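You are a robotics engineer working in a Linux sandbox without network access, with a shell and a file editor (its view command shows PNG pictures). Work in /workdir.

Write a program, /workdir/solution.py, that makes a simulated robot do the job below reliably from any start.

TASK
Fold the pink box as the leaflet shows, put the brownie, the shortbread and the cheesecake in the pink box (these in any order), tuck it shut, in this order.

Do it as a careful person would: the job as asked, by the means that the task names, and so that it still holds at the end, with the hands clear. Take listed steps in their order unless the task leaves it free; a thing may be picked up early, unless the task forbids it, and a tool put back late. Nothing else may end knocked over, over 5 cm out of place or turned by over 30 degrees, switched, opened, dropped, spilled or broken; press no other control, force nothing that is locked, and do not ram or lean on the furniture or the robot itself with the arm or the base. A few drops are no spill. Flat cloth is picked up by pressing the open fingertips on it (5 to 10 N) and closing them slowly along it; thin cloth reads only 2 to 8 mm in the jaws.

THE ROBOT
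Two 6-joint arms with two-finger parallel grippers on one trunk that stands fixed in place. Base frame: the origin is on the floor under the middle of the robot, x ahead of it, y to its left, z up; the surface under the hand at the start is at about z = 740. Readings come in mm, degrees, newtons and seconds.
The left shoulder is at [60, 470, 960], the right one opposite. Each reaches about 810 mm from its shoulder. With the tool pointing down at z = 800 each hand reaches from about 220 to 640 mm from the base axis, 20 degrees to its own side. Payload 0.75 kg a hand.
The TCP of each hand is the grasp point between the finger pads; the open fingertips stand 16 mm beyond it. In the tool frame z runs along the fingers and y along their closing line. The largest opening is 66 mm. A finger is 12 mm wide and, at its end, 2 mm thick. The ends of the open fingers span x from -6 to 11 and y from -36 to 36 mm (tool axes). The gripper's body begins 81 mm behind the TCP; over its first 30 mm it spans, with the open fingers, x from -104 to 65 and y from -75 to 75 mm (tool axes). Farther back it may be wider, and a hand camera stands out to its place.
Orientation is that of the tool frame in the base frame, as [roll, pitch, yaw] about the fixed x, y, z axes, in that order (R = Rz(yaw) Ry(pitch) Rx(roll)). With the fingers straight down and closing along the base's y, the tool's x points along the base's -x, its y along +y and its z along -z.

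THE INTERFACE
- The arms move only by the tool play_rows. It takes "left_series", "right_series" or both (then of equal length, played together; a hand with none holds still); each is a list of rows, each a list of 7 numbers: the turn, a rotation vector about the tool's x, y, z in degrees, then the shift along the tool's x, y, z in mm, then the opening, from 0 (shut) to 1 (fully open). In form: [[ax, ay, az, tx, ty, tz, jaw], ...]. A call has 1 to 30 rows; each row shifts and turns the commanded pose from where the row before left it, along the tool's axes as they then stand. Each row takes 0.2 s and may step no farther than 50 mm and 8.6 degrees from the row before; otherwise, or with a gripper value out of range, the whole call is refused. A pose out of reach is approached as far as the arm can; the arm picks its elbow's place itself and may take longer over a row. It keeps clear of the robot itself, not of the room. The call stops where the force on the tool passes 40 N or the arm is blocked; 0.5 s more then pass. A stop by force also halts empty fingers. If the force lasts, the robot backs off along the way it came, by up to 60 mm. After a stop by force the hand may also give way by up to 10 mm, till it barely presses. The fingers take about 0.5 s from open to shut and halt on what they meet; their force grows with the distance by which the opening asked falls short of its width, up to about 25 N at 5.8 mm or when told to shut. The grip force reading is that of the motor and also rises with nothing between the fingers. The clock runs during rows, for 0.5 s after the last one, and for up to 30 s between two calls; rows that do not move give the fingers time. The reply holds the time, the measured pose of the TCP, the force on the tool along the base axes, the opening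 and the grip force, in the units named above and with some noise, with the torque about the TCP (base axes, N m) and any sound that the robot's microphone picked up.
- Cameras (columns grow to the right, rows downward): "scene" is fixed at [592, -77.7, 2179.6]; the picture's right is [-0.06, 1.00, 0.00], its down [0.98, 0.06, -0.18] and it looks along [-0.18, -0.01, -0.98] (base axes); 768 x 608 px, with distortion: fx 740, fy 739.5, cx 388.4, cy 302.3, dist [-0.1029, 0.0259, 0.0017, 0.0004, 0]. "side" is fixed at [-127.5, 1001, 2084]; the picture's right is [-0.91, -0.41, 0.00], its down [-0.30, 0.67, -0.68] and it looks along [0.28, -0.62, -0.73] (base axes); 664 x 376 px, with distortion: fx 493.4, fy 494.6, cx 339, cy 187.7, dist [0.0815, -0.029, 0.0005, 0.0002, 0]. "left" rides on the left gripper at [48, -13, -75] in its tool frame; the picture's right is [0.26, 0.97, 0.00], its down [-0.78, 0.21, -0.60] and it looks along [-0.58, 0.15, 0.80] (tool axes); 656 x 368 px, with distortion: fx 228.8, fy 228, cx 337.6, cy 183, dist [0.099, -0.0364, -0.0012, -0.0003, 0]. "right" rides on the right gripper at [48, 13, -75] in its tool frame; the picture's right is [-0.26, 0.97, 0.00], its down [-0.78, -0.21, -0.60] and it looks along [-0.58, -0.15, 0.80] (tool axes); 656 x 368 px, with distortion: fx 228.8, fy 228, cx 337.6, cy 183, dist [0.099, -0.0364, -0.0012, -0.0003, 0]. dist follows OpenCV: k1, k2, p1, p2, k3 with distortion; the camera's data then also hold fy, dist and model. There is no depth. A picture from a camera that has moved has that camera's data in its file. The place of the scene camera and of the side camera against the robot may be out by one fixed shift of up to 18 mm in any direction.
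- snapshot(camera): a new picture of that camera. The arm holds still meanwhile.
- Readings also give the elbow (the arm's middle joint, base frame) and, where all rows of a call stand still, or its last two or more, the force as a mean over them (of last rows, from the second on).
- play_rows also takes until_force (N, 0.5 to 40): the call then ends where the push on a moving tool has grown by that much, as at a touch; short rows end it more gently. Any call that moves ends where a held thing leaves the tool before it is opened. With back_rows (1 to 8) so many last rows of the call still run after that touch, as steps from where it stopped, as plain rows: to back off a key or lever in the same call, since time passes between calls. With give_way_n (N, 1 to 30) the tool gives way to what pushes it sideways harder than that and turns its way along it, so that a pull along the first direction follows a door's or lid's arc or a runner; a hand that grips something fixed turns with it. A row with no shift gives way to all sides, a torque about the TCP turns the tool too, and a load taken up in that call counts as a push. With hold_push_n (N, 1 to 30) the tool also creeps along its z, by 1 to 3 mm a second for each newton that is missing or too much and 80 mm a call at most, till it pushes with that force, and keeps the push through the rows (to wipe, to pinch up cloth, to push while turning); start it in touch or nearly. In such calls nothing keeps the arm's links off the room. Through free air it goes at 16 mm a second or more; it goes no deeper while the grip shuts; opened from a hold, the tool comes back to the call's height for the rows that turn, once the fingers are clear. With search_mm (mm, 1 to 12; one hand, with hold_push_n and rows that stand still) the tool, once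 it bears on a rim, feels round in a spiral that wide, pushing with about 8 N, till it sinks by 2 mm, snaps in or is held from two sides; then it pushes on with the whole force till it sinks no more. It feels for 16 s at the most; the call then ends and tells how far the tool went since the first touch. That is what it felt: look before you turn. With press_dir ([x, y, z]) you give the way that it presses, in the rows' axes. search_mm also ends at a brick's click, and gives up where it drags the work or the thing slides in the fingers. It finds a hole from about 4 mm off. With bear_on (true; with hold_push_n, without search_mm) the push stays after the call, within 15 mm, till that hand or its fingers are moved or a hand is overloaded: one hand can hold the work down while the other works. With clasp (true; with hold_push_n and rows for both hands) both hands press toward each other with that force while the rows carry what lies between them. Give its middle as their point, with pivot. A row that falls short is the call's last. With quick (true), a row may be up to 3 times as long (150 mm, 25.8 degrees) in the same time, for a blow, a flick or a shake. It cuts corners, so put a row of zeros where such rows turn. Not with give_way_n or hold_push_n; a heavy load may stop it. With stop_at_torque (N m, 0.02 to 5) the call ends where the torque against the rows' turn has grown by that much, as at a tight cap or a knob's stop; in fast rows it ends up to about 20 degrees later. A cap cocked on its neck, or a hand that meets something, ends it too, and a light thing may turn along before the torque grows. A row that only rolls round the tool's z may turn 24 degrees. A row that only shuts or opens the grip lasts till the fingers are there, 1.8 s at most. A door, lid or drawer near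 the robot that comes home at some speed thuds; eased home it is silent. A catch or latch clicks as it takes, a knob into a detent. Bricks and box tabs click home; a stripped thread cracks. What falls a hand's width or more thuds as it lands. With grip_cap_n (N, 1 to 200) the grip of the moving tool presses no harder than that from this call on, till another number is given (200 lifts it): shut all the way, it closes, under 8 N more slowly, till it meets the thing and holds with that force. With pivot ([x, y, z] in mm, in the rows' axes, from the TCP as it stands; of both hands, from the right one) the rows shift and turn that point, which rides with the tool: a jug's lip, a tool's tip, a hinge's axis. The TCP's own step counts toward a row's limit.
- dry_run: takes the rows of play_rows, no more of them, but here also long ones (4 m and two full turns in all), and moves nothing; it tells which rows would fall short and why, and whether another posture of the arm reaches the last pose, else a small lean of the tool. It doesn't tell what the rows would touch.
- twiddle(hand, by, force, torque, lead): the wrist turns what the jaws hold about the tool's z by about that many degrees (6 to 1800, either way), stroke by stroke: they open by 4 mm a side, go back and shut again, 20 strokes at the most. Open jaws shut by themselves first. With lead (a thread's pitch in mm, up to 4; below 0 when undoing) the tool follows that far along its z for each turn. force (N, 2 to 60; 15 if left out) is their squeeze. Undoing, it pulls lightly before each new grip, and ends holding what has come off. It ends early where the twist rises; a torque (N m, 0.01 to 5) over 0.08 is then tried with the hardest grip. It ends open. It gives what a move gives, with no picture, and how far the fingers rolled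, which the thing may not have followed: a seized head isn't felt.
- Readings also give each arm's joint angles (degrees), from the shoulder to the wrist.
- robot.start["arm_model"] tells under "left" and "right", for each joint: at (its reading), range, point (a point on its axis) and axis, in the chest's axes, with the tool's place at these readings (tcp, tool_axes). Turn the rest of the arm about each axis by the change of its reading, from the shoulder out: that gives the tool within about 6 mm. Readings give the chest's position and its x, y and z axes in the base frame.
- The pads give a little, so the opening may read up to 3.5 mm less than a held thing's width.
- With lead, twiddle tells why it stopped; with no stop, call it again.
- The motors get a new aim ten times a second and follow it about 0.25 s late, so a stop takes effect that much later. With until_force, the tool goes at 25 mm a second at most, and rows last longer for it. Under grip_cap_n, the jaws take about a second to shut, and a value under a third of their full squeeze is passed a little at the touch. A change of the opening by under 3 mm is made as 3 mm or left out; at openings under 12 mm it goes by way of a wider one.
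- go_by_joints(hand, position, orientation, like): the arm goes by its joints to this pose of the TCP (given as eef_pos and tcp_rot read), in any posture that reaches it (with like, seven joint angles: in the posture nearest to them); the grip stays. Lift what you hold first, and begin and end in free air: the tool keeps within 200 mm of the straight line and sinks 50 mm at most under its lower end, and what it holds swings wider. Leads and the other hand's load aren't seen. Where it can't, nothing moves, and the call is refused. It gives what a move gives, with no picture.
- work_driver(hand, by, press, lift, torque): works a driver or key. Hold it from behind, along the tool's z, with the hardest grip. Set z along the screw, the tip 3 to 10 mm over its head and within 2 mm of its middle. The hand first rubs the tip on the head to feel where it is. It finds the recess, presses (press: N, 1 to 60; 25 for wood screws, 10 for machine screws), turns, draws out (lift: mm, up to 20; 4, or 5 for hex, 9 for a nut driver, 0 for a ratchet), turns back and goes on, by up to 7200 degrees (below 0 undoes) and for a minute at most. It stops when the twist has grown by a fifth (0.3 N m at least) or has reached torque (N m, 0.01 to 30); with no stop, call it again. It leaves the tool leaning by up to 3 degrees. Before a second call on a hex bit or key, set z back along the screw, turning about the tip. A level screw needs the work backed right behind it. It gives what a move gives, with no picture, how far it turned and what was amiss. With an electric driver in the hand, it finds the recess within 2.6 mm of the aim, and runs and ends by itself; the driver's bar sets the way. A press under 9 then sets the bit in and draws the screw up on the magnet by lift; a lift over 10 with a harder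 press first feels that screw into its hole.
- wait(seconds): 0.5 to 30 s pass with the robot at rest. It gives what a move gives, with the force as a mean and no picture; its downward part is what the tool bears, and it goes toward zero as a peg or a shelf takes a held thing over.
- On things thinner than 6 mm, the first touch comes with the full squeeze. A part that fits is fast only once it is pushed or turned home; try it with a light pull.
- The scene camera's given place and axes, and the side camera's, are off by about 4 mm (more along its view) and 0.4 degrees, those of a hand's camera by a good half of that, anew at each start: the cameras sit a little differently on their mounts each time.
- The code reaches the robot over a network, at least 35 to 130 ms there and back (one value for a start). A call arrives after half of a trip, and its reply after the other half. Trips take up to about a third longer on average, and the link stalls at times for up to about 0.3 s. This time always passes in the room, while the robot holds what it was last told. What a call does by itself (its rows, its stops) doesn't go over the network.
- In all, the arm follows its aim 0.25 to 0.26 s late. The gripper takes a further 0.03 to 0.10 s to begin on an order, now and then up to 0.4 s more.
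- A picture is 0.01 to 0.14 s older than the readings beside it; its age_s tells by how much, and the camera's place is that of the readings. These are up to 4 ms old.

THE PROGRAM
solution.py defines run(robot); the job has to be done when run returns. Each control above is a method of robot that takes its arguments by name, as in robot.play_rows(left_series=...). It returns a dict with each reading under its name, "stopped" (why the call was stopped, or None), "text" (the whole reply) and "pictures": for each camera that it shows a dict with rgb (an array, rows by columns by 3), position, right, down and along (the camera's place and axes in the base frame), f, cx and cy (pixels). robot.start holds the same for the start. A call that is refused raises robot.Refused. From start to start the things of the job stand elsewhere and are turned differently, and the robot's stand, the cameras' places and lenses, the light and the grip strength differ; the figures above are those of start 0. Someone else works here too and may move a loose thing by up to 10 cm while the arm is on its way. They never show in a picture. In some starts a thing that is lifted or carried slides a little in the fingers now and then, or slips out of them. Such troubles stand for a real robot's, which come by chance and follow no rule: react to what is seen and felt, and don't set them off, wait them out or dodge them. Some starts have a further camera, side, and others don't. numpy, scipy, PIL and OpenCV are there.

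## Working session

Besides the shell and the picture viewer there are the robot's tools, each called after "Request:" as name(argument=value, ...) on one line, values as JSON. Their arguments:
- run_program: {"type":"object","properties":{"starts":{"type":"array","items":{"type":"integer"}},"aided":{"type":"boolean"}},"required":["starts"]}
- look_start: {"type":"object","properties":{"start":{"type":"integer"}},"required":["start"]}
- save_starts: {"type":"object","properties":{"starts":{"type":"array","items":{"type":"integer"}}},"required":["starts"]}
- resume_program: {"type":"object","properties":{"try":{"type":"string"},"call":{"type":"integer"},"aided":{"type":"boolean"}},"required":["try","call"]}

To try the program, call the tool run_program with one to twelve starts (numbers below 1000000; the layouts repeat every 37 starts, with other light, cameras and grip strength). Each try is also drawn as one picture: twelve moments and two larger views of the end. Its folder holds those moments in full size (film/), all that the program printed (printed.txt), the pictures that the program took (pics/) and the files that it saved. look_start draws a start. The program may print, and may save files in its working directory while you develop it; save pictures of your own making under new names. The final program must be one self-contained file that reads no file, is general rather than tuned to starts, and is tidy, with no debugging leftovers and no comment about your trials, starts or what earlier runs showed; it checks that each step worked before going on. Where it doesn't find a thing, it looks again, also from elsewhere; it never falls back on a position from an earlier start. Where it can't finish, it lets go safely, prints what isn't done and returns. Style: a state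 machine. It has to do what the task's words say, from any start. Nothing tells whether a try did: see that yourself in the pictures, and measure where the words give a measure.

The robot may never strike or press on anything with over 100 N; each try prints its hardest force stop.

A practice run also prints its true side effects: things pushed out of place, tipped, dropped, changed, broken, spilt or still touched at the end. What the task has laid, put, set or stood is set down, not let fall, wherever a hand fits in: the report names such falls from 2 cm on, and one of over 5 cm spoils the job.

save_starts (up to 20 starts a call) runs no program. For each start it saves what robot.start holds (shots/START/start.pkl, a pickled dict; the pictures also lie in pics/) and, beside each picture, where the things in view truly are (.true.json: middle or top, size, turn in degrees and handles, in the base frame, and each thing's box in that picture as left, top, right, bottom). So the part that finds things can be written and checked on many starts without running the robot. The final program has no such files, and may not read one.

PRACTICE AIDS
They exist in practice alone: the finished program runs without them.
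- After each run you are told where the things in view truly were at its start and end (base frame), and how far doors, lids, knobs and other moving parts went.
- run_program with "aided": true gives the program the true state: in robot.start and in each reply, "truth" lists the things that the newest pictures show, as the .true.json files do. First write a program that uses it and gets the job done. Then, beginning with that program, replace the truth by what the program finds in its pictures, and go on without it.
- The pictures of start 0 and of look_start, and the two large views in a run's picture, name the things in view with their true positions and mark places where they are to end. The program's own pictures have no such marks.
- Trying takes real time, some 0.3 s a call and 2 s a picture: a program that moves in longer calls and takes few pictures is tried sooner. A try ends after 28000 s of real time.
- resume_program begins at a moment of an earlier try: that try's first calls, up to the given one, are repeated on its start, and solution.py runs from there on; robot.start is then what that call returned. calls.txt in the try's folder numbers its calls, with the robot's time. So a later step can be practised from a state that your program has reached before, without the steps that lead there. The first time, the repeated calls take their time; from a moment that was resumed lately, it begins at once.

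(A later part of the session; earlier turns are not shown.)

```bash
cd /workdir && cat src/g_strokes.py
```

```text
# ------------------------------------------------------------------------------------------------ the strokes
HINGE = np.array([0, CARD / 2])
FIRM = 200                                      # a grip without a cap


def sprung(angle):
    """Where a crease comes to rest after it was held at this angle."""
    return .62 * angle - 4


def slope(angles, name):
    """A panel's angle to the table."""
    return sum(angles[part] for part in (('front', 'rim', 'inner') if name == 'inner' else (name,)))


def chain(*links):
    """The point that lies at the end of these (length, angle) links from a crease."""
    return HINGE + sum(polar(*link) for link in links)


def outer_face(angle):
    return polar(CARD / 2, angle - 90)


class Section:
    """Hand poses in an upright plane across a panel's crease, with the jaws closing in that plane.

    Points and forces are (outward, up) from the foot of the crease. `side` picks the way that the camera faces,
    and the fingers point `lean` degrees that way."""

    def __init__(self, name, along, side, lean=0.):
        panel = PANELS[name]
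        self.origin = panel.pivot * (1, 1, 0) + along * abs(panel.out[[1, 0, 2]])
        self.out, self.side, self.lean = panel.out, side, lean

    def at(self, point, tilt, gap, finger=0., force=(0, 0)):
        """The hand's top leans outward by `tilt`. The fingertip at `point` is `finger` outward of the middle."""
        pose = hand(self.origin + point[0] * self.out + point[1] * Z, heading(-self.out) - 90 * self.side,
                    self.lean, tilt * self.side, -finger * self.side)
        return Point(pose, gap, force[0] * self.out + force[1] * Z)

    def outer(self, point, tilt, gap, force=(0, 0)):
        return self.at(point, tilt, gap, gap / 2, force)

    def inner(self, point, tilt, gap, force=(0, 0)):
        return self.at(point, tilt, gap, -gap / 2, force)


def across_card(angles, name, spot, down, flip, slant):
    """Hand pose with the fingertips on both faces of a panel, at `spot` of the blank and pointing along `down`."""
    z, y = Rz(slant) @ np.r_[down, 0.], flip * Z
    return unfolded(angles)[name] @ frame((*spot, CARD / 2), np.stack([np.cross(y, z), y, z], 1)) @ frame(-4 * X)


def pinch(do, arm, at):
    """Pinches card. `at(lift, gap)` is the hand drawn back by `lift` from the pinch."""
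    do.reach(arm, at(32, 30))
    do.move(arm, [at(0, 30), at(0, 0)], step=10, rest=2, grip=FIRM)
    if do.width(arm, CARD) < .8:
        raise Trouble('the %s hand missed the card' % arm.name)


def let_go(do, arm, at):
    do.move(arm, [at(0, 0), at(0, 28), at(0, 28), at(0, 28), at(45, 28)], step=12)


def on_wall(do, name, along, side, lean):
    """A pinch from above on a standing wall."""
    cut, angle = Section(name, along, side, lean), do.angles[name]
    return lambda lift, gap: cut.at(chain((27 + lift, angle)), 90 - angle, gap)


def pin(do, arm, pose, gap, force):
    do.reach(arm, Point(raised(pose, 12), gap))
    do.move(arm, [raised(pose, 1), Point(pose, gap, -force * Z)], step=4)
    do.bear(arm)


def unpin(do, arm, pose):
    do.move(arm, [pose, raised(pose, 7), raised(pose, 14)], step=7)


def drag(do, spot, looks, lean, to):
    """Slides the blank under the open fingertips."""
    pose = hand((*spot, CARD), looks, lean)
    pin(do, do.right, pose, WIDE, 13)
    do.slide(do.right, to)
    unpin(do, do.right, pose)


def carry(do, arm, name, along, side, lean, to):
    """Slides the box by one of its walls."""
    at = on_wall(do, name, along, side, lean)
    pinch(do, arm, at)
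    do.slide(arm, to)
    let_go(do, arm, at)


def prise(do, name, along, side, lean):
    """Lifts a low panel's edge: one finger pins the card behind the crease, the other bears on the cut edge,
    and the hand rocks back over the first."""
    arm, cut, flat = do.right, Section(name, along, side, lean), slope(do.angles, name) < 5
    width = INNER if name == 'inner' else PANELS[name].width
    span, press, top = min(64, width + 16), 20, 44
    level = np.degrees(CARD / span)

    def pinning(tilt, gap, force=(0, 0), lift=0, held=span):
        return cut.at((width - span - 3, CARD + lift), tilt, gap, -held / 2, force)

    do.reach(arm, cut.outer((width + 8, 12), 6, span))
    do.move(arm, [cut.outer((width + 8, 1), 6, span), cut.outer((width + 8, 0), 6, span, (0, -3)),
                  cut.outer((width - 3, 0), 6, span, (-3, -3)), pinning(level, span, (-3, -6)),
                  pinning(level, span, (-3, -press))], step=4)
    do.bear(arm)
    tilts = [level] * 3 + list(sweep(level, -.75, .25)) if flat else sweep(level, 1, .25)
    do.move(arm, [pinning(tilt, span - 18, (-6, -press)) for tilt in tilts], grip=12 if flat else 9)
    gap = do.width(arm, span) - 14
    for tilt in sweep(-12, -top, 8):
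        do.bear(arm)
        held = do.width(arm, span - 3) - 1
        do.move(arm, [pinning(tilt, gap, (-6, -press), held=held)], turn=4, rest=12 * flat)
    do.wait(6)
    do.move(arm, [pinning(-top, gap, (0, -6), held=held), pinning(-top, WIDE, (0, -3)), pinning(-top, WIDE, (0, -3)),
                  pinning(-top, WIDE, lift=6), pinning(-top / 2, WIDE, lift=50)], step=12)


def scoop(do, name, along, side, lean, slant, top):
    """Slips a finger under a lifted edge, `slant` steeper than the panel, pinches the panel and bends it to `top`."""
    arm, cut, start = do.right, Section(name, along, side, lean), max(10, slope(do.angles, name))
    entry, span = min(85, start + slant), np.interp(slant, (30, 50), (32, 44))
    lag = 5 if name == 'inner' else np.interp(start, (10, 25), (.3 * slant, 0))      # a short grip leaves it slanted

    def edge(angle):
        if name != 'inner':
            return chain((PANELS[name].width, angle))
        front = np.interp(angle, (start, top - lag), (0, 6))
        return chain((WALL, front), (RIM, (angle + front) / 2), (INNER, angle)) - (WALL + RIM, 0)

    lip = edge(start) + outer_face(start)
    depth = min(24, (lip[1] - min(2.5, lip[1] / 4)) / sin(entry))
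    inside, z = lip - polar(depth, entry) + (-3, .5)

    def under(out, gap, lift=0.):
        return cut.outer((out, z + lift), 90 - entry, gap)

    def holding(angle, gap=0, lift=0):
        return cut.at(edge(angle - lag) - polar(depth, angle) + (0, lift), 90 - angle, gap)

    do.reach(arm, under(lip[0] + 11, span, 12))
    do.move(arm, [under(lip[0] + 11, span), under(lip[0] + 4, span)], step=4)
    do.settle(arm)
    do.move(arm, [under(inside, span)] + [under(inside, gap) for gap in sweep(span, 20, 2)], step=4, grip=FIRM)
    do.move(arm, [Point(between(under(inside, 20).pose, holding(entry).pose, t), max(0, 20 - 26 * t))
                  for t in sweep(.1, 1, .1)], step=10, rest=2)
    if do.width(arm, CARD) < .8:
        raise Trouble('the %s slipped out of the pinch' % name)
    do.move(arm, [holding(angle) for angle in sweep(entry, top, 5)], step=10)
    do.wait(10)
    rest = sprung(top - lag) + lag - (8 if name == 'inner' else 0)
    do.move(arm, [holding(angle) for angle in sweep(top - 7, rest, 7)]
            + [holding(rest, 26), holding(rest, 26), holding(rest, 26, 45)], step=14)


def flatten(do, name, along, side, lean):
    """Lays a standing wing nearly flat on the lid, so that it springs back no farther than upright."""
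    arm, cut, press = do.right, Section(name, along, side, lean), 20
    inside = np.clip(56.5 - PANELS[name].width * cos(do.angles[name]), 38, 52)

    def pinning(tilt, gap, force=press, lift=0):
        return cut.inner((-inside, CARD + lift), -tilt, gap, (0, -force))

    way = [pinning(tilt, min(WIDE, inside * gap))
           for tilt, gap in ((15, 1.3), (26, 1.2), (34, 1.08), (38, .89), (37, .72), (32, .6), (22, .51))]
    do.reach(arm, pinning(3, WIDE, 0, 14))
    do.move(arm, [pinning(3, WIDE, 0, 1), pinning(3, WIDE, press - 5)], step=4, grip=FIRM)
    for part in (way[:1], way[1:3], way[3:5]):
        do.move(arm, part, turn=3, rest=1)
        do.bear(arm)
    do.move(arm, way[5:], turn=2, rest=3)
    do.wait(10)
    do.move(arm, [pinning(tilt, inside * gap, press - 5) for tilt, gap in ((32, .6), (35, .8), (32, 1.1))]
            + [pinning(20, WIDE, press - 5), pinning(12, WIDE, 0), pinning(12, WIDE, 0, 10), pinning(12, WIDE, 0, 55)],
            step=12)


def turn_ear(do, name, flip, slant, top):
    """Pinches an ear from above and swings it in to `top`."""
    u, v = PANELS[name].out[0], PANELS[PANELS[name].parent].out[1]

    def holding(angle, lift=0, gap=0):
        spot = (u * 137, v * (123 + lift))
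        return Point(across_card({**do.angles, name: angle}, name, spot, (0, -v), flip, slant), gap)

    pinch(do, do.right, partial(holding, do.angles[name]))
    do.move(do.right, [holding(angle) for angle in sweep(do.angles[name], top, 6)], step=12)
    do.wait(10)
    do.move(do.right, [holding(angle) for angle in sweep(top - 7, sprung(top), 7)], step=14)
    let_go(do, do.right, partial(holding, sprung(top)))


def steadied(do, stroke, across):
    """Does a stroke with the right hand while the left one holds the base down."""
    pose = hand((22, across, CARD), 180, 24)
    pin(do, do.left, pose, WIDE, 14)
    stroke(do)
    unpin(do, do.left, pose)
    do.move(do.left, [raised(pose, 70)])


def lift_front(do):
    """Lifts the front wall off the table by the standing inner wall."""
    cut = Section('front', 68, -1, 8)
    start, bend, top, rest = do.angles['front'], do.angles['rim'] + do.angles['inner'], 50, 23

    def holding(front, inner, lift=0, gap=0, force=(0, 0)):
        return cut.at(chain((WALL + RIM, front), (INNER - 22 + lift, inner)), 90 - inner, gap, 0, force)

    pinch(do, do.left, partial(holding, start, start + bend))
    do.move(do.left, [holding(front, np.interp(front, (start, top), (start + bend, 102)), force=polar(3, front + 90))
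                      for front in sweep(start, top, 5)], step=10)
    do.wait(4)
    let_go(do, do.left, partial(holding, rest, rest + bend))
    return rest


def on_rim(along, z, force=0, u=105):
    """The shut right hand, with a finger's flank level over the rim of the front wall."""
    return Point(hand((u, along, z), 270, 0, 61), 0, -force * Z)


def bear_on_rim(do, along):
    do.reach(do.right, on_rim(along, 105, u=20))
    do.move(do.right, [on_rim(along, 80, u=90)])
    do.reach(do.right, on_rim(along, 70))
    do.move(do.right, [on_rim(along, 60), on_rim(along, 57, 10)], step=3, rest=3)


def leave_rim(do, along):
    do.move(do.right, [on_rim(along, z) for z in (54, 62, 80)], step=4)


def press_rim(do, along):
    """Presses the rolled front wall down till its tabs click home."""
    bear_on_rim(do, along)
    for force in (26, 33, 28, 35):
        if not do.latched:
            do.move(do.right, [on_rim(along, 51, force)], step=3, rest=20)
    leave_rim(do, along)


def lock_front(do):
    """Raises the front wall, rolls the inner wall over it and presses the tabs into their slots."""
    left, right, cut = do.left, do.right, Section('front', 68, -1, 10)

    def under(front, force=0):
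        return cut.outer(chain((46, front)) + outer_face(front), 38, WIDE, polar(force, front + 90))

    def rolling(bend):
        """One fingertip stays low behind the front wall while the other one takes the inner wall round."""
        rim, low, push = (np.interp(bend, (64, 106, 140), part) for part in ((3, 8, 18), (36, 35, 29), (2, 4, 6)))
        across = (2, low) - chain((WALL, 89), (RIM, 89 + rim), (34, 89 + bend)) - outer_face(89 + bend)
        return cut.outer((2, low), max(0, -heading(across)), norm(across), (-2, -push))

    def squeezing(gap, lift=0):
        return Section('front', 66, -1, 24).at((-3.1, 28 + lift), 0, gap)

    base, bent = hand((-39, -30, CARD), -6, 24), do.angles['rim'] + do.angles['inner']
    pin(do, right, base, 33, 16)
    if do.angles['front'] < 60:
        front = do.angles['front'] if do.angles['front'] > 18 else lift_front(do)
        beside = polar(58, front) + (12, -16)
        beside[1] = max(1, beside[1])
        do.reach(left, cut.outer(beside + (15, 15), 38, WIDE))
        do.move(left, [cut.outer(beside + (6, 0), 38, WIDE), under(front - 8)]
                + [under(angle, 3) for angle in sweep(front - 3, 89, 4)], step=8)
    else:
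        do.reach(left, cut.outer((14, 56), 38, WIDE))
        do.move(left, [cut.outer((10, 46), 38, WIDE), under(89, 3)], step=6)
    do.move(left, [cut.outer((2, z), 54, WIDE, (-2, 0)) for z in (45, 36)], step=4, turn=4, rest=2)
    do.move(left, [rolling(bend) for bend in sweep(max(55, min(bent, 110) - 10), 146, 5)], step=4, turn=3, rest=3)
    do.wait(5)
    do.move(left, [cut.at((-3.1, 30), 0, 0, 0, (0, -4))], step=3, rest=6)
    for _ in range(5):
        if do.width(left, 8) > 8.4:
            do.wait(4)
    if not 5 < do.width(left, 8) < 12:
        do.move(left, [cut.at((-3.1, 30), 0, WIDE), cut.at((-20, 100), 20, WIDE)], step=8, rest=2)
        raise Trouble('the inner wall did not roll over')
    do.move(left, [cut.at((-3.1, 30), 0, 18), squeezing(18), squeezing(0)], turn=3, rest=10)
    unpin(do, right, base)
    do.move(right, [raised(base, 95)])
    bear_on_rim(do, -45)
    for _ in range(3):
        if not do.latched:
            do.move(right, [on_rim(-45, 52, 28)], step=3, rest=4)
            for grip in (12, 8, 5, 3):                            # the lighter the pinch, the farther the wall sinks
                do.move(left, [squeezing(0)], rest=15, grip=grip)
            do.move(right, [on_rim(-45, 51, 33)], step=3, rest=8)
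    do.move(left, [squeezing(WIDE)], rest=3)
    if not do.latched:
        do.wait(6)
    do.move(left, [squeezing(WIDE, 60)], step=12)
    leave_rim(do, -45)


def lid_point(back, lid, along=LID):
    """A point of the lid's outer face, in a section across the back wall's crease."""
    return chain((WALL, back), (along, back + lid)) + outer_face(back + lid)


def lift_lid(do):
    """Lifts the flat lid by a wing, so that a finger can get under it."""
    def holding(back, lift=0, gap=0, force=0):
        pose = across_card({**do.angles, 'back': back, 'lid': 0}, 'near wing', (-250, 108 + lift), (0, -1), -1, 22)
        return Point(pose, gap, force * np.array([sin(back) - 2 * cos(back), 0, 2 * sin(back) + cos(back)]))

    pinch(do, do.right, partial(holding, do.angles['back'] + .8 * do.angles['lid']))
    do.move(do.right, [holding(back, force=1) for back in sweep(do.angles['back'], 45, 3)], step=14)
    do.wait(8)
    do.move(do.right, [holding(back) for back in sweep(45, 14, 4)], step=14)
    let_go(do, do.right, partial(holding, 14))


def raise_back(do):
    """Pushes the lid and the back wall up from below, a little past upright."""
    cut, start = Section('back', 0, 1, -8), do.angles['back'] + .8 * do.angles['lid']

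    def under(back, away=(0, 0)):
        out, up = lid_point(back, 0) - polar(20, max(45, back))
        return cut.outer(np.add((out, max(4, up)), away), 45, WIDE)

    do.reach(do.right, under(start, (46, 8)))
    do.move(do.right, [under(start, (40, 0)), under(start)], step=10)
    do.move(do.right, [under(back) for back in sweep(start, 96, 3)], step=14)
    do.wait(10)
    do.move(do.right, [under(back) for back in sweep(92, 36, 4)] + [under(36, (50, -15))], step=14)


def front_stick(point, force=(0, 0), tilt=45):
    """The shut left hand, reaching in over the front wall."""
    return Section('front', 0, -1, 10).at(point, tilt, 0, 2, force)


def brace_front(do):
    do.reach(do.left, front_stick((12, 30)))
    do.move(do.left, [front_stick((3.4, 28))], step=4)


def unbrace_front(do):
    do.move(do.left, [front_stick((14, 32)), front_stick((68, 70))], step=10)


def bend_lid(do):
    """Brings the lid nearly down once, so that it stays bent over."""
    cut, start = Section('back', 0, 1, -8), do.angles['back'] + .8 * do.angles['lid']

    def behind(back, lid, away=(0, 0)):
        tilt = np.interp(lid, (40, 80), (46, 40))
        return cut.at(lid_point(back, lid) - polar(25, max(116 - tilt, back + lid)) + away, tilt, 0, -2)

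    brace_front(do)
    do.reach(do.right, behind(start, 0, (40, 0)))
    do.move(do.right, [behind(back, 0) for back in sweep(start - 2, 88, 3)], step=12)
    do.move(do.right, [behind(88, lid) for lid in sweep(0, 60, 2)], step=10)
    unbrace_front(do)
    do.move(do.right, [behind(88, lid) for lid in sweep(60, 82, 2)], step=10)
    do.wait(10)
    do.move(do.right, [behind(88, lid) for lid in sweep(80, 0, 3)] + [behind(88, 0, (35, 10))], step=12)


def tuck(do):
    """The right hand sits astride the back corner and brings the lid down; the left one folds the flap inside."""
    left, right, cut = do.left, do.right, Section('back', 0, 1, -8)
    flap, top = do.angles['flap'], 112

    def astride(lid, away=(0, 0)):
        low, along = np.array([CARD / 2, 43.]), polar(1, 90 + lid)
        to_hinge = low - lid_point(90, lid, 0)
        high = (to_hinge @ along + np.sqrt((to_hinge @ along) ** 2 - to_hinge @ to_hinge + WIDE ** 2)) * along
        push = (-2 * (lid > 58), 0)
        return cut.outer(low + away, min(50, 180 - heading(high - to_hinge)), WIDE, push)

    def on_flap(lid, bend, away=(0, 0)):
        out, up = chain((WALL, 90), (LID, 90 + lid), (33, 90 + lid + bend)) + outer_face(90 + lid + bend)
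        return front_stick(np.add((-out - 2 * 96.6, up), away), (-.05 * (bend - flap) * (not any(away)), 0))

    def lower(lids, step):
        do.move(right, [astride(lid) for lid in lids], step=step)
        do.settle(right)

    brace_front(do)
    do.reach(right, astride(0, (85, 0)))
    do.move(right, [astride(0, (30, 0))], step=8)
    lower([0, *sweep(44, 58, 2)], 6)
    unbrace_front(do)
    lower(sweep(58, 71, 1), 6)
    do.move(left, [on_flap(71, flap, (45, 15))], step=20)
    do.move(left, [on_flap(71, flap, (10, 8))], step=10, rest=2)
    do.settle(left)
    do.move(left, [on_flap(71, bend) for bend in sweep(flap, top, 5)], step=4, rest=2)
    lids = sweep(72, 78, 1)
    do.together({left: [on_flap(lid, top) for lid in lids], right: [astride(lid) for lid in lids]}, step=10)
    lower([78], 6)
    lower(sweep(79, 83, 1), 6)
    do.move(left, [on_flap(78, top, away) for away in ((6, 2), (28, 14), (60, 50))], step=5)
    do.move(right, [astride(83, away)._replace(force=(0, 0, 0)) for away in ((10, 15), (40, 70))], step=8)


def press_lid(do):
    """Presses the lid down level with the rim."""
    def at(z):
        return front_stick((-25, z), tilt=20)

    do.reach(do.left, at(90))
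    do.move(do.left, [at(70), at(51)], step=4, rest=10)
    do.move(do.left, [at(60), at(95)], step=6)


def cake_grasps(name):
    """Ways to take a cake, as (awkwardness, hand pose in the cake's frame, opening), the plainest first."""
    length, width, _ = CAKES[name]
    choices = product(range(0, 360, 90 if length == width else 180), (0, 10, -10, 20, -20, 30, -30),
                      (0, 15, 30, 40, 46, -15, -30, -38), (0, 8, -8, 15, -15), (0, 10, -10, 18, -18))
    ranked = sorted((max(lean, -1.3 * lean) + 2 * abs(skew) + 4 * abs(roll) + 1.5 * abs(along),
                     turn, skew, lean, roll, along) for turn, skew, lean, roll, along in choices)
    own = shell(cake_block(name), 5)
    for awkwardness, turn, skew, lean, roll, along in ranked:
        gap = WIDE if skew or roll else min(WIDE, width + 16)
        tip = Rz(turn) @ (along * X + 10 * sin(lean) * Rz(skew) @ X) + max(3.5, .5 + width / 2 * abs(sin(roll))) * Z
        pose = hand(tip, turn + skew, lean, roll)
        if hand_points(pose, gap)[:len(BODY_POINTS), 2].min() > 8 and all(
                off_hand(own, raised(pose, lift), gap) > 3 for lift in (0, 10, 20) if skew or roll):
            yield awkwardness, pose, gap


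def move_cake(do, arm, name, grasp, gap, to):
    """Takes a cake in a light grip, carries it low and sets it down at `to`."""
    width, goal = CAKES[name][1], inv(do.place) @ to @ grasp
    astride = raised(grasp, (gap - width) / 2 * abs(grasp[2, 1]))          # a rolled hand sinks as it shuts
    do.reach(arm, Point(raised(astride, 34), gap))
    if not do.sees(arm, name):
        raise Trouble('the %s is no longer there' % name)
    do.move(arm, [astride], step=8, rest=1)
    do.move(arm, [Point(astride, width + 7)] * 5 + [grasp] * 2 + [Point(grasp, width - 7)], rest=8, grip=3)
    do.move(arm, [Point(grasp, width - 17)], rest=4)
    try:
        do.convey(arm, grasp, goal)
        held = do.width(arm, width) > width - 13
        if held:
            do.move(arm, [raised(goal, 8), raised(goal, .5)], step=6, rest=2)
    except Trouble:
        do.convey(arm, inv(do.place) @ arm.goal, grasp)
        do.move(arm, [grasp, Point(astride, gap), raised(grasp, 60)], step=8)
        raise
    if not held:
        raise Trouble('the %s slipped out of the fingers' % name)
    do.move(arm, [Point(raised(goal, .5), width + 8)], rest=3)
    do.move(arm, [raised(goal, 25), raised(goal, 75)], step=14)
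```

```bash
cd /workdir && cat src/d_sight.py src/d_tfit.py
```

```text
# ------------------------------------------------------------------------------------------------ sight
# Colour of each cake's top against the table's: log of red, then of green and blue over red.
CAKE_TINTS = {'cheesecake': (.05, -.8, .16), 'shortbread': (.42, .23, .36), 'brownie': (-.35, .02, .4)}
TINT_SPREAD = np.array([.25, .09, .22])
SIGHT = np.array([-sin(17), 0, cos(17)])        # the middle of what the open fingers leave free, in tool axes


def camera_pose(picture):
    axes = np.stack([picture['right'], picture['down'], picture['along']], 1)
    return frame(picture['position'], Rotation.from_matrix(axes).as_matrix())


def viewing(arm, eye, target, looks):
    """Hand pose that has the camera at `eye` and the target in its free field."""
    R = hand((0, 0, 0), looks)[:3, :3]
    axis = np.cross(R @ SIGHT, unit(target - eye))
    R = rotm(unit(axis) * np.degrees(np.arcsin(min(1, norm(axis))))) @ R
    return frame(eye - R @ arm.mount[:3, 3], R)


class View:
    """One picture with the pose of its camera. Its colours are split into shares of pink card, wood and grey."""

    def __init__(self, picture, arm=None):
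        self.arm, self.q = arm, arm and arm.q
        self.pose = arm.pose @ arm.mount if arm else camera_pose(picture)
        self.focal = np.array([picture['f'], picture.get('fy', picture['f'])])
        self.centre = np.array([picture['cx'], picture['cy']])
        self.distortion = picture.get('dist', np.zeros(5))
        self.rgb = cv2.GaussianBlur(picture['rgb'].astype(np.float32), (0, 0), .7)
        r, g, b = np.moveaxis(self.rgb + 2, -1, 0)
        self.table_colour = self.typical((b < .66 * g) & (r > 1.3 * g) & (r > 45), (130, 80, 32))
        pink = self.typical((b > .85 * g) & (r > 1.2 * g) & (r > 90), (190, 130, 135))
        self.shares = self.rgb @ inv(np.array([pink, self.table_colour, (128, 128, 128)])).astype(np.float32)
        self.pink, self.wood, self.grey = np.moveaxis(self.shares, -1, 0).copy()
        self.free = np.ones_like(self.pink)                  # 0 where the fingers hide the room

    def typical(self, mask, usual):
        return np.median(self.rgb[mask][::3], 0) if mask.sum() > 1500 else np.array(usual, np.float32)

    def pixels(self, points, pose=None):
        p = apply(inv(self.pose if pose is None else pose), points)
        x, y = np.moveaxis(np.clip(p[..., :2] / np.maximum(p[..., 2:], 1e-3), -1.9, 1.9), -1, 0)
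        k1, k2, p1, p2, k3 = self.distortion
        r2 = np.minimum(x * x + y * y, 3.2)
        gain = 1 + r2 * (k1 + r2 * (k2 + r2 * k3))
        return self.centre + self.focal * np.stack([x * gain + 2 * p1 * x * y + p2 * (r2 + 2 * x * x),
                                                    y * gain + 2 * p2 * x * y + p1 * (r2 + 2 * y * y)], -1)

    @staticmethod
    def sample(image, pixels):
        return cv2.remap(image, pixels.astype(np.float32), None, cv2.INTER_LINEAR)

    def plan(self, image, xs, ys, z):
        """The image laid out on a level plane, its rows at xs and its columns at ys."""
        return self.sample(image, self.pixels(np.stack(np.broadcast_arrays(xs[:, None], ys, z), -1)))

    def cast(self, points, z):
        """Where the camera sees these points against a level plane."""
        eye = self.pose[:3, 3]
        return (eye + (points - eye) * (z - eye[2]) / (points[:, 2:] - eye[2]))[:, :2]

    def tint(self):
        """Colours against those of the wood nearby, so that glare and shade count for little."""
        weight = np.float32((self.wood > .45) & (self.wood > 3 * abs(self.pink)) & (self.wood > self.grey))[..., None]
        size = int(60 * self.focal[0] / (self.pose[2, 3] - TABLE))
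        sums = np.dstack([self.rgb * weight, weight])
        sums = cv2.blur(cv2.blur(sums, (size, size)), (size, size)) + .02 * np.float32([*self.table_colour, 1])
        t = np.log((self.rgb + 4) / (sums[..., :3] / sums[..., 3:] + 4))
        return t - t[..., :1] * np.float32([0, 1, 1])

    def is_pink(self):
        return (self.pink > .3) & (self.pink > 1.5 * self.wood) & (self.pink > self.grey)

    def is_wood(self):
        return (self.wood > .25) & (self.wood > 2 * abs(self.pink)) & (self.wood > 1.5 * self.grey)


def window(centre, reach, size, mm):
    """Where to sample a plan, so that a stencil of this half size can slide as far as `reach` from `centre`."""
    return [middle + mm * np.arange(-size - half // mm, size + half // mm + 1) for middle, half in zip(centre, reach)]


def best_match(plan, xs, ys, stencils):
    """Slides each stencil over the plan. Gives the best score, its place and its key."""
    found = []
    for key, stencil in stencils.items():
        _, score, _, (column, row) = cv2.minMaxLoc(cv2.matchTemplate(plan, stencil, cv2.TM_CCORR))
        found.append((score, xs[row + len(stencil) // 2], ys[column + len(stencil) // 2], key))
    return max(found)


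def edge_field(plan, faint):
    """Two channels that tell how plainly, and which way, an edge runs through each point of a plan."""
    dx, dy = np.gradient(np.atleast_3d(plan), axis=(0, 1))
    xx, yy, xy = (cv2.GaussianBlur((a * b).sum(-1), (0, 0), .8) for a, b in ((dx, dx), (dy, dy), (dx, dy)))
    return np.dstack([xx - yy, 2 * xy]) / (xx + yy + faint ** 2)[..., None]


def painted(outlines, size, mm):
    """A square stencil that is 1 inside these outlines."""
    stencil = np.zeros((2 * size + 1, 2 * size + 1), np.uint8)
    for outline in outlines:
        cv2.fillPoly(stencil, [np.int32(np.round(16 * (outline[:, ::-1] / mm + size)))], 1, shift=4)
    return stencil.astype(np.float32)


def find_box(view, angles, centre, reach, turns, mm=4.):
    """Rough pose of the box by its outline, or None."""
    faces = [apply(pose, PANELS[name].face) for name, pose in unfolded(angles).items()]
    stencils = {}
    for turn in turns:
        pose = on_table(*centre, turn)
        stencil = painted([view.cast(apply(pose, face), TABLE) - centre for face in faces], int(420 / mm), mm)
        stencils[turn] = stencil / stencil.sum()
    xs, ys = window(centre, reach, int(420 / mm), mm)
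    score, *place = best_match(view.plan(np.float32(view.is_pink()) - view.is_wood(), xs, ys, TABLE), xs, ys, stencils)
    return on_table(*place) if score > .55 else None


def find_cake(view, name, centre, reach, foot=TABLE, mm=1.):
    """Pose of a cake by the colour and the edges of its top, or None."""
    length, width, height = CAKES[name]
    size, stencils = int(52 / mm), {}
    xs, ys = window(centre, reach, size, mm)
    tint, own = view.plan(view.tint(), xs, ys, foot + height) / TINT_SPREAD, CAKE_TINTS[name] / TINT_SPREAD
    share = np.clip(tint @ own / (own @ own), 0, 1.3)
    likeness = np.minimum(share, 1) * np.exp(-(norm(tint - share[..., None] * own, axis=-1) / 2) ** 4)
    edges = edge_field(view.plan(np.log(view.rgb + 12), xs, ys, foot + height), .015 * mm)
    grid = mm * np.stack(np.mgrid[-size:size + 1, -size:size + 1], -1)
    for turn in np.arange(0, 90 if length == width else 180, 2. * mm):
        beyond = abs(grid @ Rz(turn)[:2, :2]) - (length / 2, width / 2)
        outside = beyond.max(-1)
        top, ring, rim = outside < -2, abs(outside - 6) < 4, np.exp(-(outside / mm) ** 2)
        across = rim / rim.sum() * np.sign(beyond[..., 0] - beyond[..., 1])
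        stencils[turn] = np.float32(np.dstack([top / top.sum() - .25 * ring / ring.sum(),
                                               across * cos(2 * turn), across * sin(2 * turn)]))
    score, x, y, turn = best_match(np.float32(np.dstack([likeness, edges])), xs, ys, stencils)
    view.score = score
    return frame((x, y, foot), Rz(turn)) if score > 1 else None


def find_leaflet(view, mm=3.):
    """The foot of the leaflet, which is the near edge of a large white patch: its pose and half its length."""
    xs, ys = np.arange(420, 790, mm), np.arange(-700, 350, mm)
    tint = view.tint()
    white = view.plan(np.float32((tint[..., 0] > -.1) & (tint[..., 1] > .3) & (tint[..., 2] > .95)), xs, ys, TABLE)
    white = cv2.morphologyEx(np.uint8(white > .5), cv2.MORPH_CLOSE, np.ones((5, 5), np.uint8))
    white = cv2.morphologyEx(white, cv2.MORPH_OPEN, np.ones((3, 3), np.uint8))
    patches = [patch for patch in cv2.findContours(white, cv2.RETR_EXTERNAL, cv2.CHAIN_APPROX_NONE)[0]
               if np.ptp(patch[:, 0, 0]) * mm > 150]
    if not patches:
        return None
    hull = cv2.convexHull(min(patches, key=lambda patch: patch[:, 0, 1].min()))
    corners = cv2.approxPolyDP(hull, 2, True)[:, 0, ::-1] * mm + (xs[0], ys[0])
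    a, b = max(zip(corners, np.roll(corners, -1, 0)), key=lambda edge: edge[1][1] - edge[0][1])
    pose = on_table(*(a + b) / 2, heading(b - a) - 90)
    return pose, norm(b - a) / 2 + 5


# ------------------------------------------------------------------------------------------------ fitting the box
PINK, WOOD, CUT = range(3)                      # what a ray meets: a face, no card, or a grey cut edge


def line_of(name):
    """A panel and those that it hangs from."""
    return [name] + line_of(PANELS[name].parent) if name else []


def slabs():
    """Each panel as a convex slab: its bounding planes with their looks, and short pieces of its edges."""
    planes, looks, pieces = np.tile([0., 0, 0, -1], (len(PANELS), 9, 1)), np.full((len(PANELS), 9), PINK), []
    for i, (name, panel) in enumerate(PANELS.items()):
        planes[i, :2] = (0, 0, -1, 0), (0, 0, 1, -CARD)
        creases = [PANELS[other] for other in CREASES if name in (other, PANELS[other].parent)]
        corners = np.insert(panel.outline, 2, 0, 1)
        for j, (a, b) in enumerate(zip(corners, np.roll(corners, -1, 0)), 2):
            along, count = unit(b - a), round(norm(b - a) / 7)
            planes[i, j] = *np.cross(along, Z), -np.cross(along, Z) @ a
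            if all(abs(((a + b) / 2 - crease.pivot) @ crease.out) > .1 for crease in creases):
                looks[i, j] = CUT
            pieces += [(i, *a + (b - a) * (k + .5) / count + z * Z, *along) for k in range(count) for z in (0, CARD)]
    pieces = np.array(pieces)
    return planes, looks, pieces[:, 0].astype(int), pieces[:, 1:4], pieces[:, 4:]


PLANES, LOOKS, EDGE_PANEL, EDGE_POINT, EDGE_WAY = slabs()
MOVES_WITH = np.array([[crease in line_of(name) for crease in CREASES] for name in PANELS])


def trace(poses, eye, rays):
    """What each ray meets first: its look, its panel and its distance."""
    planes = np.float32(PLANES @ inv(frame(-eye) @ poses)).transpose(1, 0, 2)
    slopes = planes[..., :3] @ np.float32(rays.T) + 1e-9
    reach = -planes[..., 3:] / slopes
    entry = np.where(slopes < 0, reach, 0)
    depth = entry.max(0)
    depth[(depth > np.where(slopes > 0, reach, np.inf).min(0)) | (depth == 0)] = np.inf
    panel, ray = depth.argmin(0), np.arange(len(rays))
    depth, missed = depth[panel, ray], np.isinf(depth[panel, ray])
    return np.where(missed, WOOD, LOOKS[panel, entry[:, panel, ray].argmax(0)]), np.where(missed, -1, panel), depth


Edges = namedtuple('Edges', 'panel point gain offset strength weight')


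def match_edges(view, camera, poses, radius):
    """Seeks each piece of edge that should show in a picture, up to `radius` pixels to either side of its place."""
    turn, eye = poses[EDGE_PANEL, :3, :3], camera[:3, 3]
    point = np.einsum('nij,nj->ni', turn, EDGE_POINT) + poses[EDGE_PANEL, :3, 3]
    way = np.einsum('nij,nj->ni', turn, EDGE_WAY)
    pixel, ray = norm(point - eye, axis=1) / view.focal[0], unit(point - eye)
    across = np.cross(way, ray)
    weight, across = np.minimum(1, 1.3 * norm(across, axis=1) / pixel), unit(across) * pixel[:, None]
    i = np.flatnonzero((ray @ camera[:3, 2] > .5) & (view.sample(view.free, view.pixels(point[None], camera))[0] > .9))
    look, panel, depth = (part.reshape(2, -1) for part in trace(
        poses, eye, unit(np.vstack([(point - eye + side * across)[i] for side in (-.7, .7)]))))
    own = panel == EDGE_PANEL[i]
    shows = (look[0] != look[1]) & own.any(0) & (own | (depth > pixel[i] * view.focal[0] - 4)).all(0)
    i, look = i[shows], look[:, shows]
    if not len(i):
        return Edges(i, point[i], point[i], *np.zeros((3, 0)))
    steps = np.arange(-radius - 2, radius + 2.1)
    lines = point[i, None] + steps[:, None] * across[i, None]
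    pixels = [view.pixels(lines + along * way[i, None], camera) for along in (-2.4, 0, 2.4)]
    shares = np.mean([view.sample(view.shares, line) for line in pixels], 0)
    gains, losses = (sign * (shares[:, 2:] - shares[:, :-2])[np.arange(len(i)), :, side]
                     for sign, side in zip((1, -1), look[::-1]))
    light = cv2.blur(abs(shares).sum(-1), (5, 1))[:, 1:-1] + .1
    step = (gains + losses) / light * (view.sample(view.free, pixels[1])[:, 1:-1] > .9)
    best = 1 + (np.minimum(step, .7 + .1 * step) * (1 - .3 * abs(steps[1:-1]) / radius))[:, 1:-1].argmax(1)
    before, peak, after = (step[np.arange(len(i)), best + k] for k in (-1, 0, 1))
    offset = steps[best + 1] + np.clip(.5 * (before - after) / np.minimum(before + after - 2 * peak, -.01), -1, 1)
    strength = np.clip((peak - .15) / .35, 0, 1)
    return Edges(EDGE_PANEL[i], point[i], across[i] / pixel[i, None] ** 2, offset, strength, weight[i])


class Fit:
    """Fits the folded blank to pictures. Its figures are the box's place, the creases' angles and, for each picture,
    a twist that takes the camera to where it truly was. Each has a guess and a spread."""
    ANGLES = slice(3, 3 + len(CREASES))

    def __init__(self, views, box, angles, place_spread, angle_spread, camera_spread):
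        self.views = views
        self.x = self.guess = np.r_[place_of(box), [angles[name] for name in CREASES], np.zeros(6 * len(views))]
        self.spread = np.r_[place_spread, angle_spread, np.tile(np.repeat(camera_spread, 3), len(views))]
        self.information = np.diag(self.spread ** -2.)

    def angles(self, x):
        return dict(zip(CREASES, x[self.ANGLES]))

    def seen_angles(self):
        """The fitted angles. Creases that the pictures tell little about keep their guess; nearly flat is flat."""
        seen = (np.diag(inv(self.information)) < .8) | (self.spread > 10)
        return {name: angle * (abs(angle) > 1.5) for name, angle in self.angles(np.where(seen, self.x, self.guess)).items()}

    def poses(self, x):
        return on_table(*x[:3]) @ np.array(list(unfolded(self.angles(x)).values()))

    def cameras(self, x):
        return [view.pose @ twist(own) for view, own in zip(self.views, x[self.ANGLES.stop:].reshape(-1, 6))]

    def edges(self, x, radius):
        poses = self.poses(x)
        return [match_edges(view, camera, poses, radius) for view, camera in zip(self.views, self.cameras(x))]

    def surprise(self, x):
        return norm((x - self.guess) / self.spread) ** 2

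    def support(self, x, within=1.5):
        """For each panel, how much of its edges is found in place, and how much should show."""
        edges = Edges(*map(np.concatenate, zip(*self.edges(x, np.ceil(within)))))
        found = edges.strength / (1 + (edges.offset / within) ** 4)
        return [np.bincount(edges.panel, edges.weight * share, len(PANELS)) for share in (found, 1)]

    def worth(self, x, within=1.5):
        found, due = self.support(x, within)
        return found.sum() - .3 * due.sum()

    def direction(self, changes):
        step = np.zeros(len(self.x))
        step[self.ANGLES] = [changes.get(name, 0) for name in CREASES]
        return step

    def possible(self, x):
        return x[self.ANGLES].min() > -8 and x[self.ANGLES].max() < 112

    def cover(self, steps, mm=4., size=150):
        """Moves along these steps, coarsely and then finely, till the outline covers most pink and least wood."""
        middle, around = self.x[:2], mm * np.arange(-size, size + 1)
        plans = [view.plan(view.free * np.clip(2 * (view.pink - view.wood), -1, 1) * (view.is_pink() | view.is_wood()),
                           middle[0] + around, middle[1] + around, TABLE) for view in self.views]

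        def covered(x):
            faces = [apply(pose, panel.face) for pose, panel in zip(self.poses(x), PANELS.values())]
            return sum(np.vdot(plan, painted([view.cast(face, TABLE) - middle for face in faces], size, mm))
                       for view, plan in zip(self.views, plans)) * mm ** 2 / 150 - self.surprise(x)

        best = covered(self.x)
        for scale, step in product((16, 16, 8, 8, 4, 4, 2, 2), steps):
            for x in filter(self.possible, [self.x + k * scale * step for k in (-2, -1, 1, 2)]):
                best, self.x = max((best, self.x), (covered(x), x), key=lambda choice: choice[0])

    def scan(self, name):
        """Sets a crease to the angle at which most of the edges are found."""
        now = self.angles(self.x)[name]
        turns = [turn for turn in np.arange(-108, 109, 4) if -3 < now + turn < 104 or not turn]
        self.x = max((self.x + self.direction({name: turn}) for turn in turns),
                     key=lambda x: self.worth(x, 2.5) - self.surprise(x) / 2)

    def refine(self, radii):
        """Gauss-Newton steps on the edges that are found within each of these radii in turn."""
        for radius in radii:
            poses, cameras, rows = self.poses(self.x), self.cameras(self.x), []
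            axes = [X, Y, Z] + [pose[:3, :3] @ np.cross(PANELS[name].out, Z) for pose, name in zip(poses[1:], CREASES)]
            pivots = [apply(pose, panel.pivot) for pose, panel in zip(poses, PANELS.values())]
            found = self.edges(self.x, radius)
            for k, (camera, edges) in enumerate(zip(cameras, found)):
                def turning(pivot):
                    return np.radians(np.cross(edges.point - pivot, edges.gain))

                turns = np.stack([turning(pivot) @ axis for pivot, axis in zip(pivots, axes[2:])], 1)
                own = -np.hstack([edges.gain @ camera[:3, :3], turning(camera[:3, 3]) @ camera[:3, :3]])
                rows.append(np.hstack([edges.gain[:, :2], turns[:, :1], turns[:, 1:] * MOVES_WITH[edges.panel],
                                       np.kron(np.eye(len(cameras))[k], own)]))
            J, edges = np.vstack(rows), Edges(*map(np.concatenate, zip(*found)))
            step, prior = np.zeros(len(self.x)), self.spread ** -2.
            for scale in np.maximum(.8, radius * np.array([.7, .5, .35, .25, .25])):
                weight = edges.weight * edges.strength / (1 + ((edges.offset - J @ step) / scale) ** 2) / scale ** 2
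                self.information = J.T * weight @ J + np.diag(prior)
                step = np.linalg.solve(self.information, J.T @ (weight * edges.offset) + prior * (self.guess - self.x))
            self.x = self.x + step


def fit_box(views, box, angles, loose):
    """Fits the box from a guess in which the loose creases may be far out."""
    spread = [30 if name in loose and name != 'rim' else 3 if angles[name] else .05 for name in CREASES]
    fit = Fit(views, box, angles, (40, 40, 10), spread, (.7, .15))
    loose = [name for name in CREASES if name in loose and name != 'rim']
    fit.cover([*np.eye(3, len(fit.x)) * [[1], [1], [.3]],
               *(fit.direction({name: .3 if name in ('back', 'lid') else 1}) for name in loose)])
    fit.refine((8, 5))
    for name in loose:
        if name not in ('back', 'lid'):
            fit.scan(name)
    fit.refine((5, 3, 2, 2))
    return fit


def best_fit(views, box, shapes, loose):
    return max((fit_box(views, box, angles, loose) for angles in shapes), key=lambda fit: fit.worth(fit.x))


def sight_blank(view, box):
    """The flat blank's pose in the camera's frame with its covariance, or None."""
    fit = Fit([view], box, dict.fromkeys(CREASES, 0), [.001] * 3, [.001] * len(CREASES), (10, 5))
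    fit.refine((30, 24, 18, 12, 8, 5, 3, 2, 2))
    found, due = map(sum, fit.support(fit.x))
    if found > max(30, .5 * due):
        return view, inv(fit.cameras(fit.x)[0]) @ box, inv(fit.information)[-6:, -6:]


def calibrate(arms, sightings, box):
    """Sets the arms' joint offsets and camera seats so that their sightings of the blank agree; gives its pose."""
    spread = np.r_[np.tile([1, .6, .6, 2, 2, 2.5, 2, 2, 2, .3, .3, .3], 2), 30, 30, 1, 5]
    weights = [np.linalg.cholesky(inv(.5 * covariance + np.diag([.4] * 3 + [.08] * 3) ** 2)).T
               for _, _, covariance in sightings]

    def moved(x):
        return frame(box[:3, 3] + x[24:27], Rz(x[27]) @ box[:3, :3])

    def misfit(scaled):
        x, misses = scaled * spread, []
        for (view, seen, _), weight in zip(sightings, weights):
            own = x[12 * arms.index(view.arm):][:12]
            camera = view.arm.fk(view.q + own[:6]) @ view.arm.given_mount @ twist(own[6:])
            misses.append(weight @ untwist(inv(camera) @ moved(x) @ inv(seen)))
        return np.concatenate(misses + [scaled])

    x = least_squares(misfit, np.zeros(28), loss='soft_l1', f_scale=2).x * spread
    for arm, own in zip(arms, x[:24].reshape(2, 12)):
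        motors = arm.ik(arm.goal) - arm.offset
        arm.offset, arm.mount = own[:6], arm.given_mount @ twist(own[6:])
        arm.aim = arm.aim._replace(point=arm.aim.point._replace(pose=arm.fk(motors + arm.offset)))
    return on_table(*place_of(moved(x)))
```

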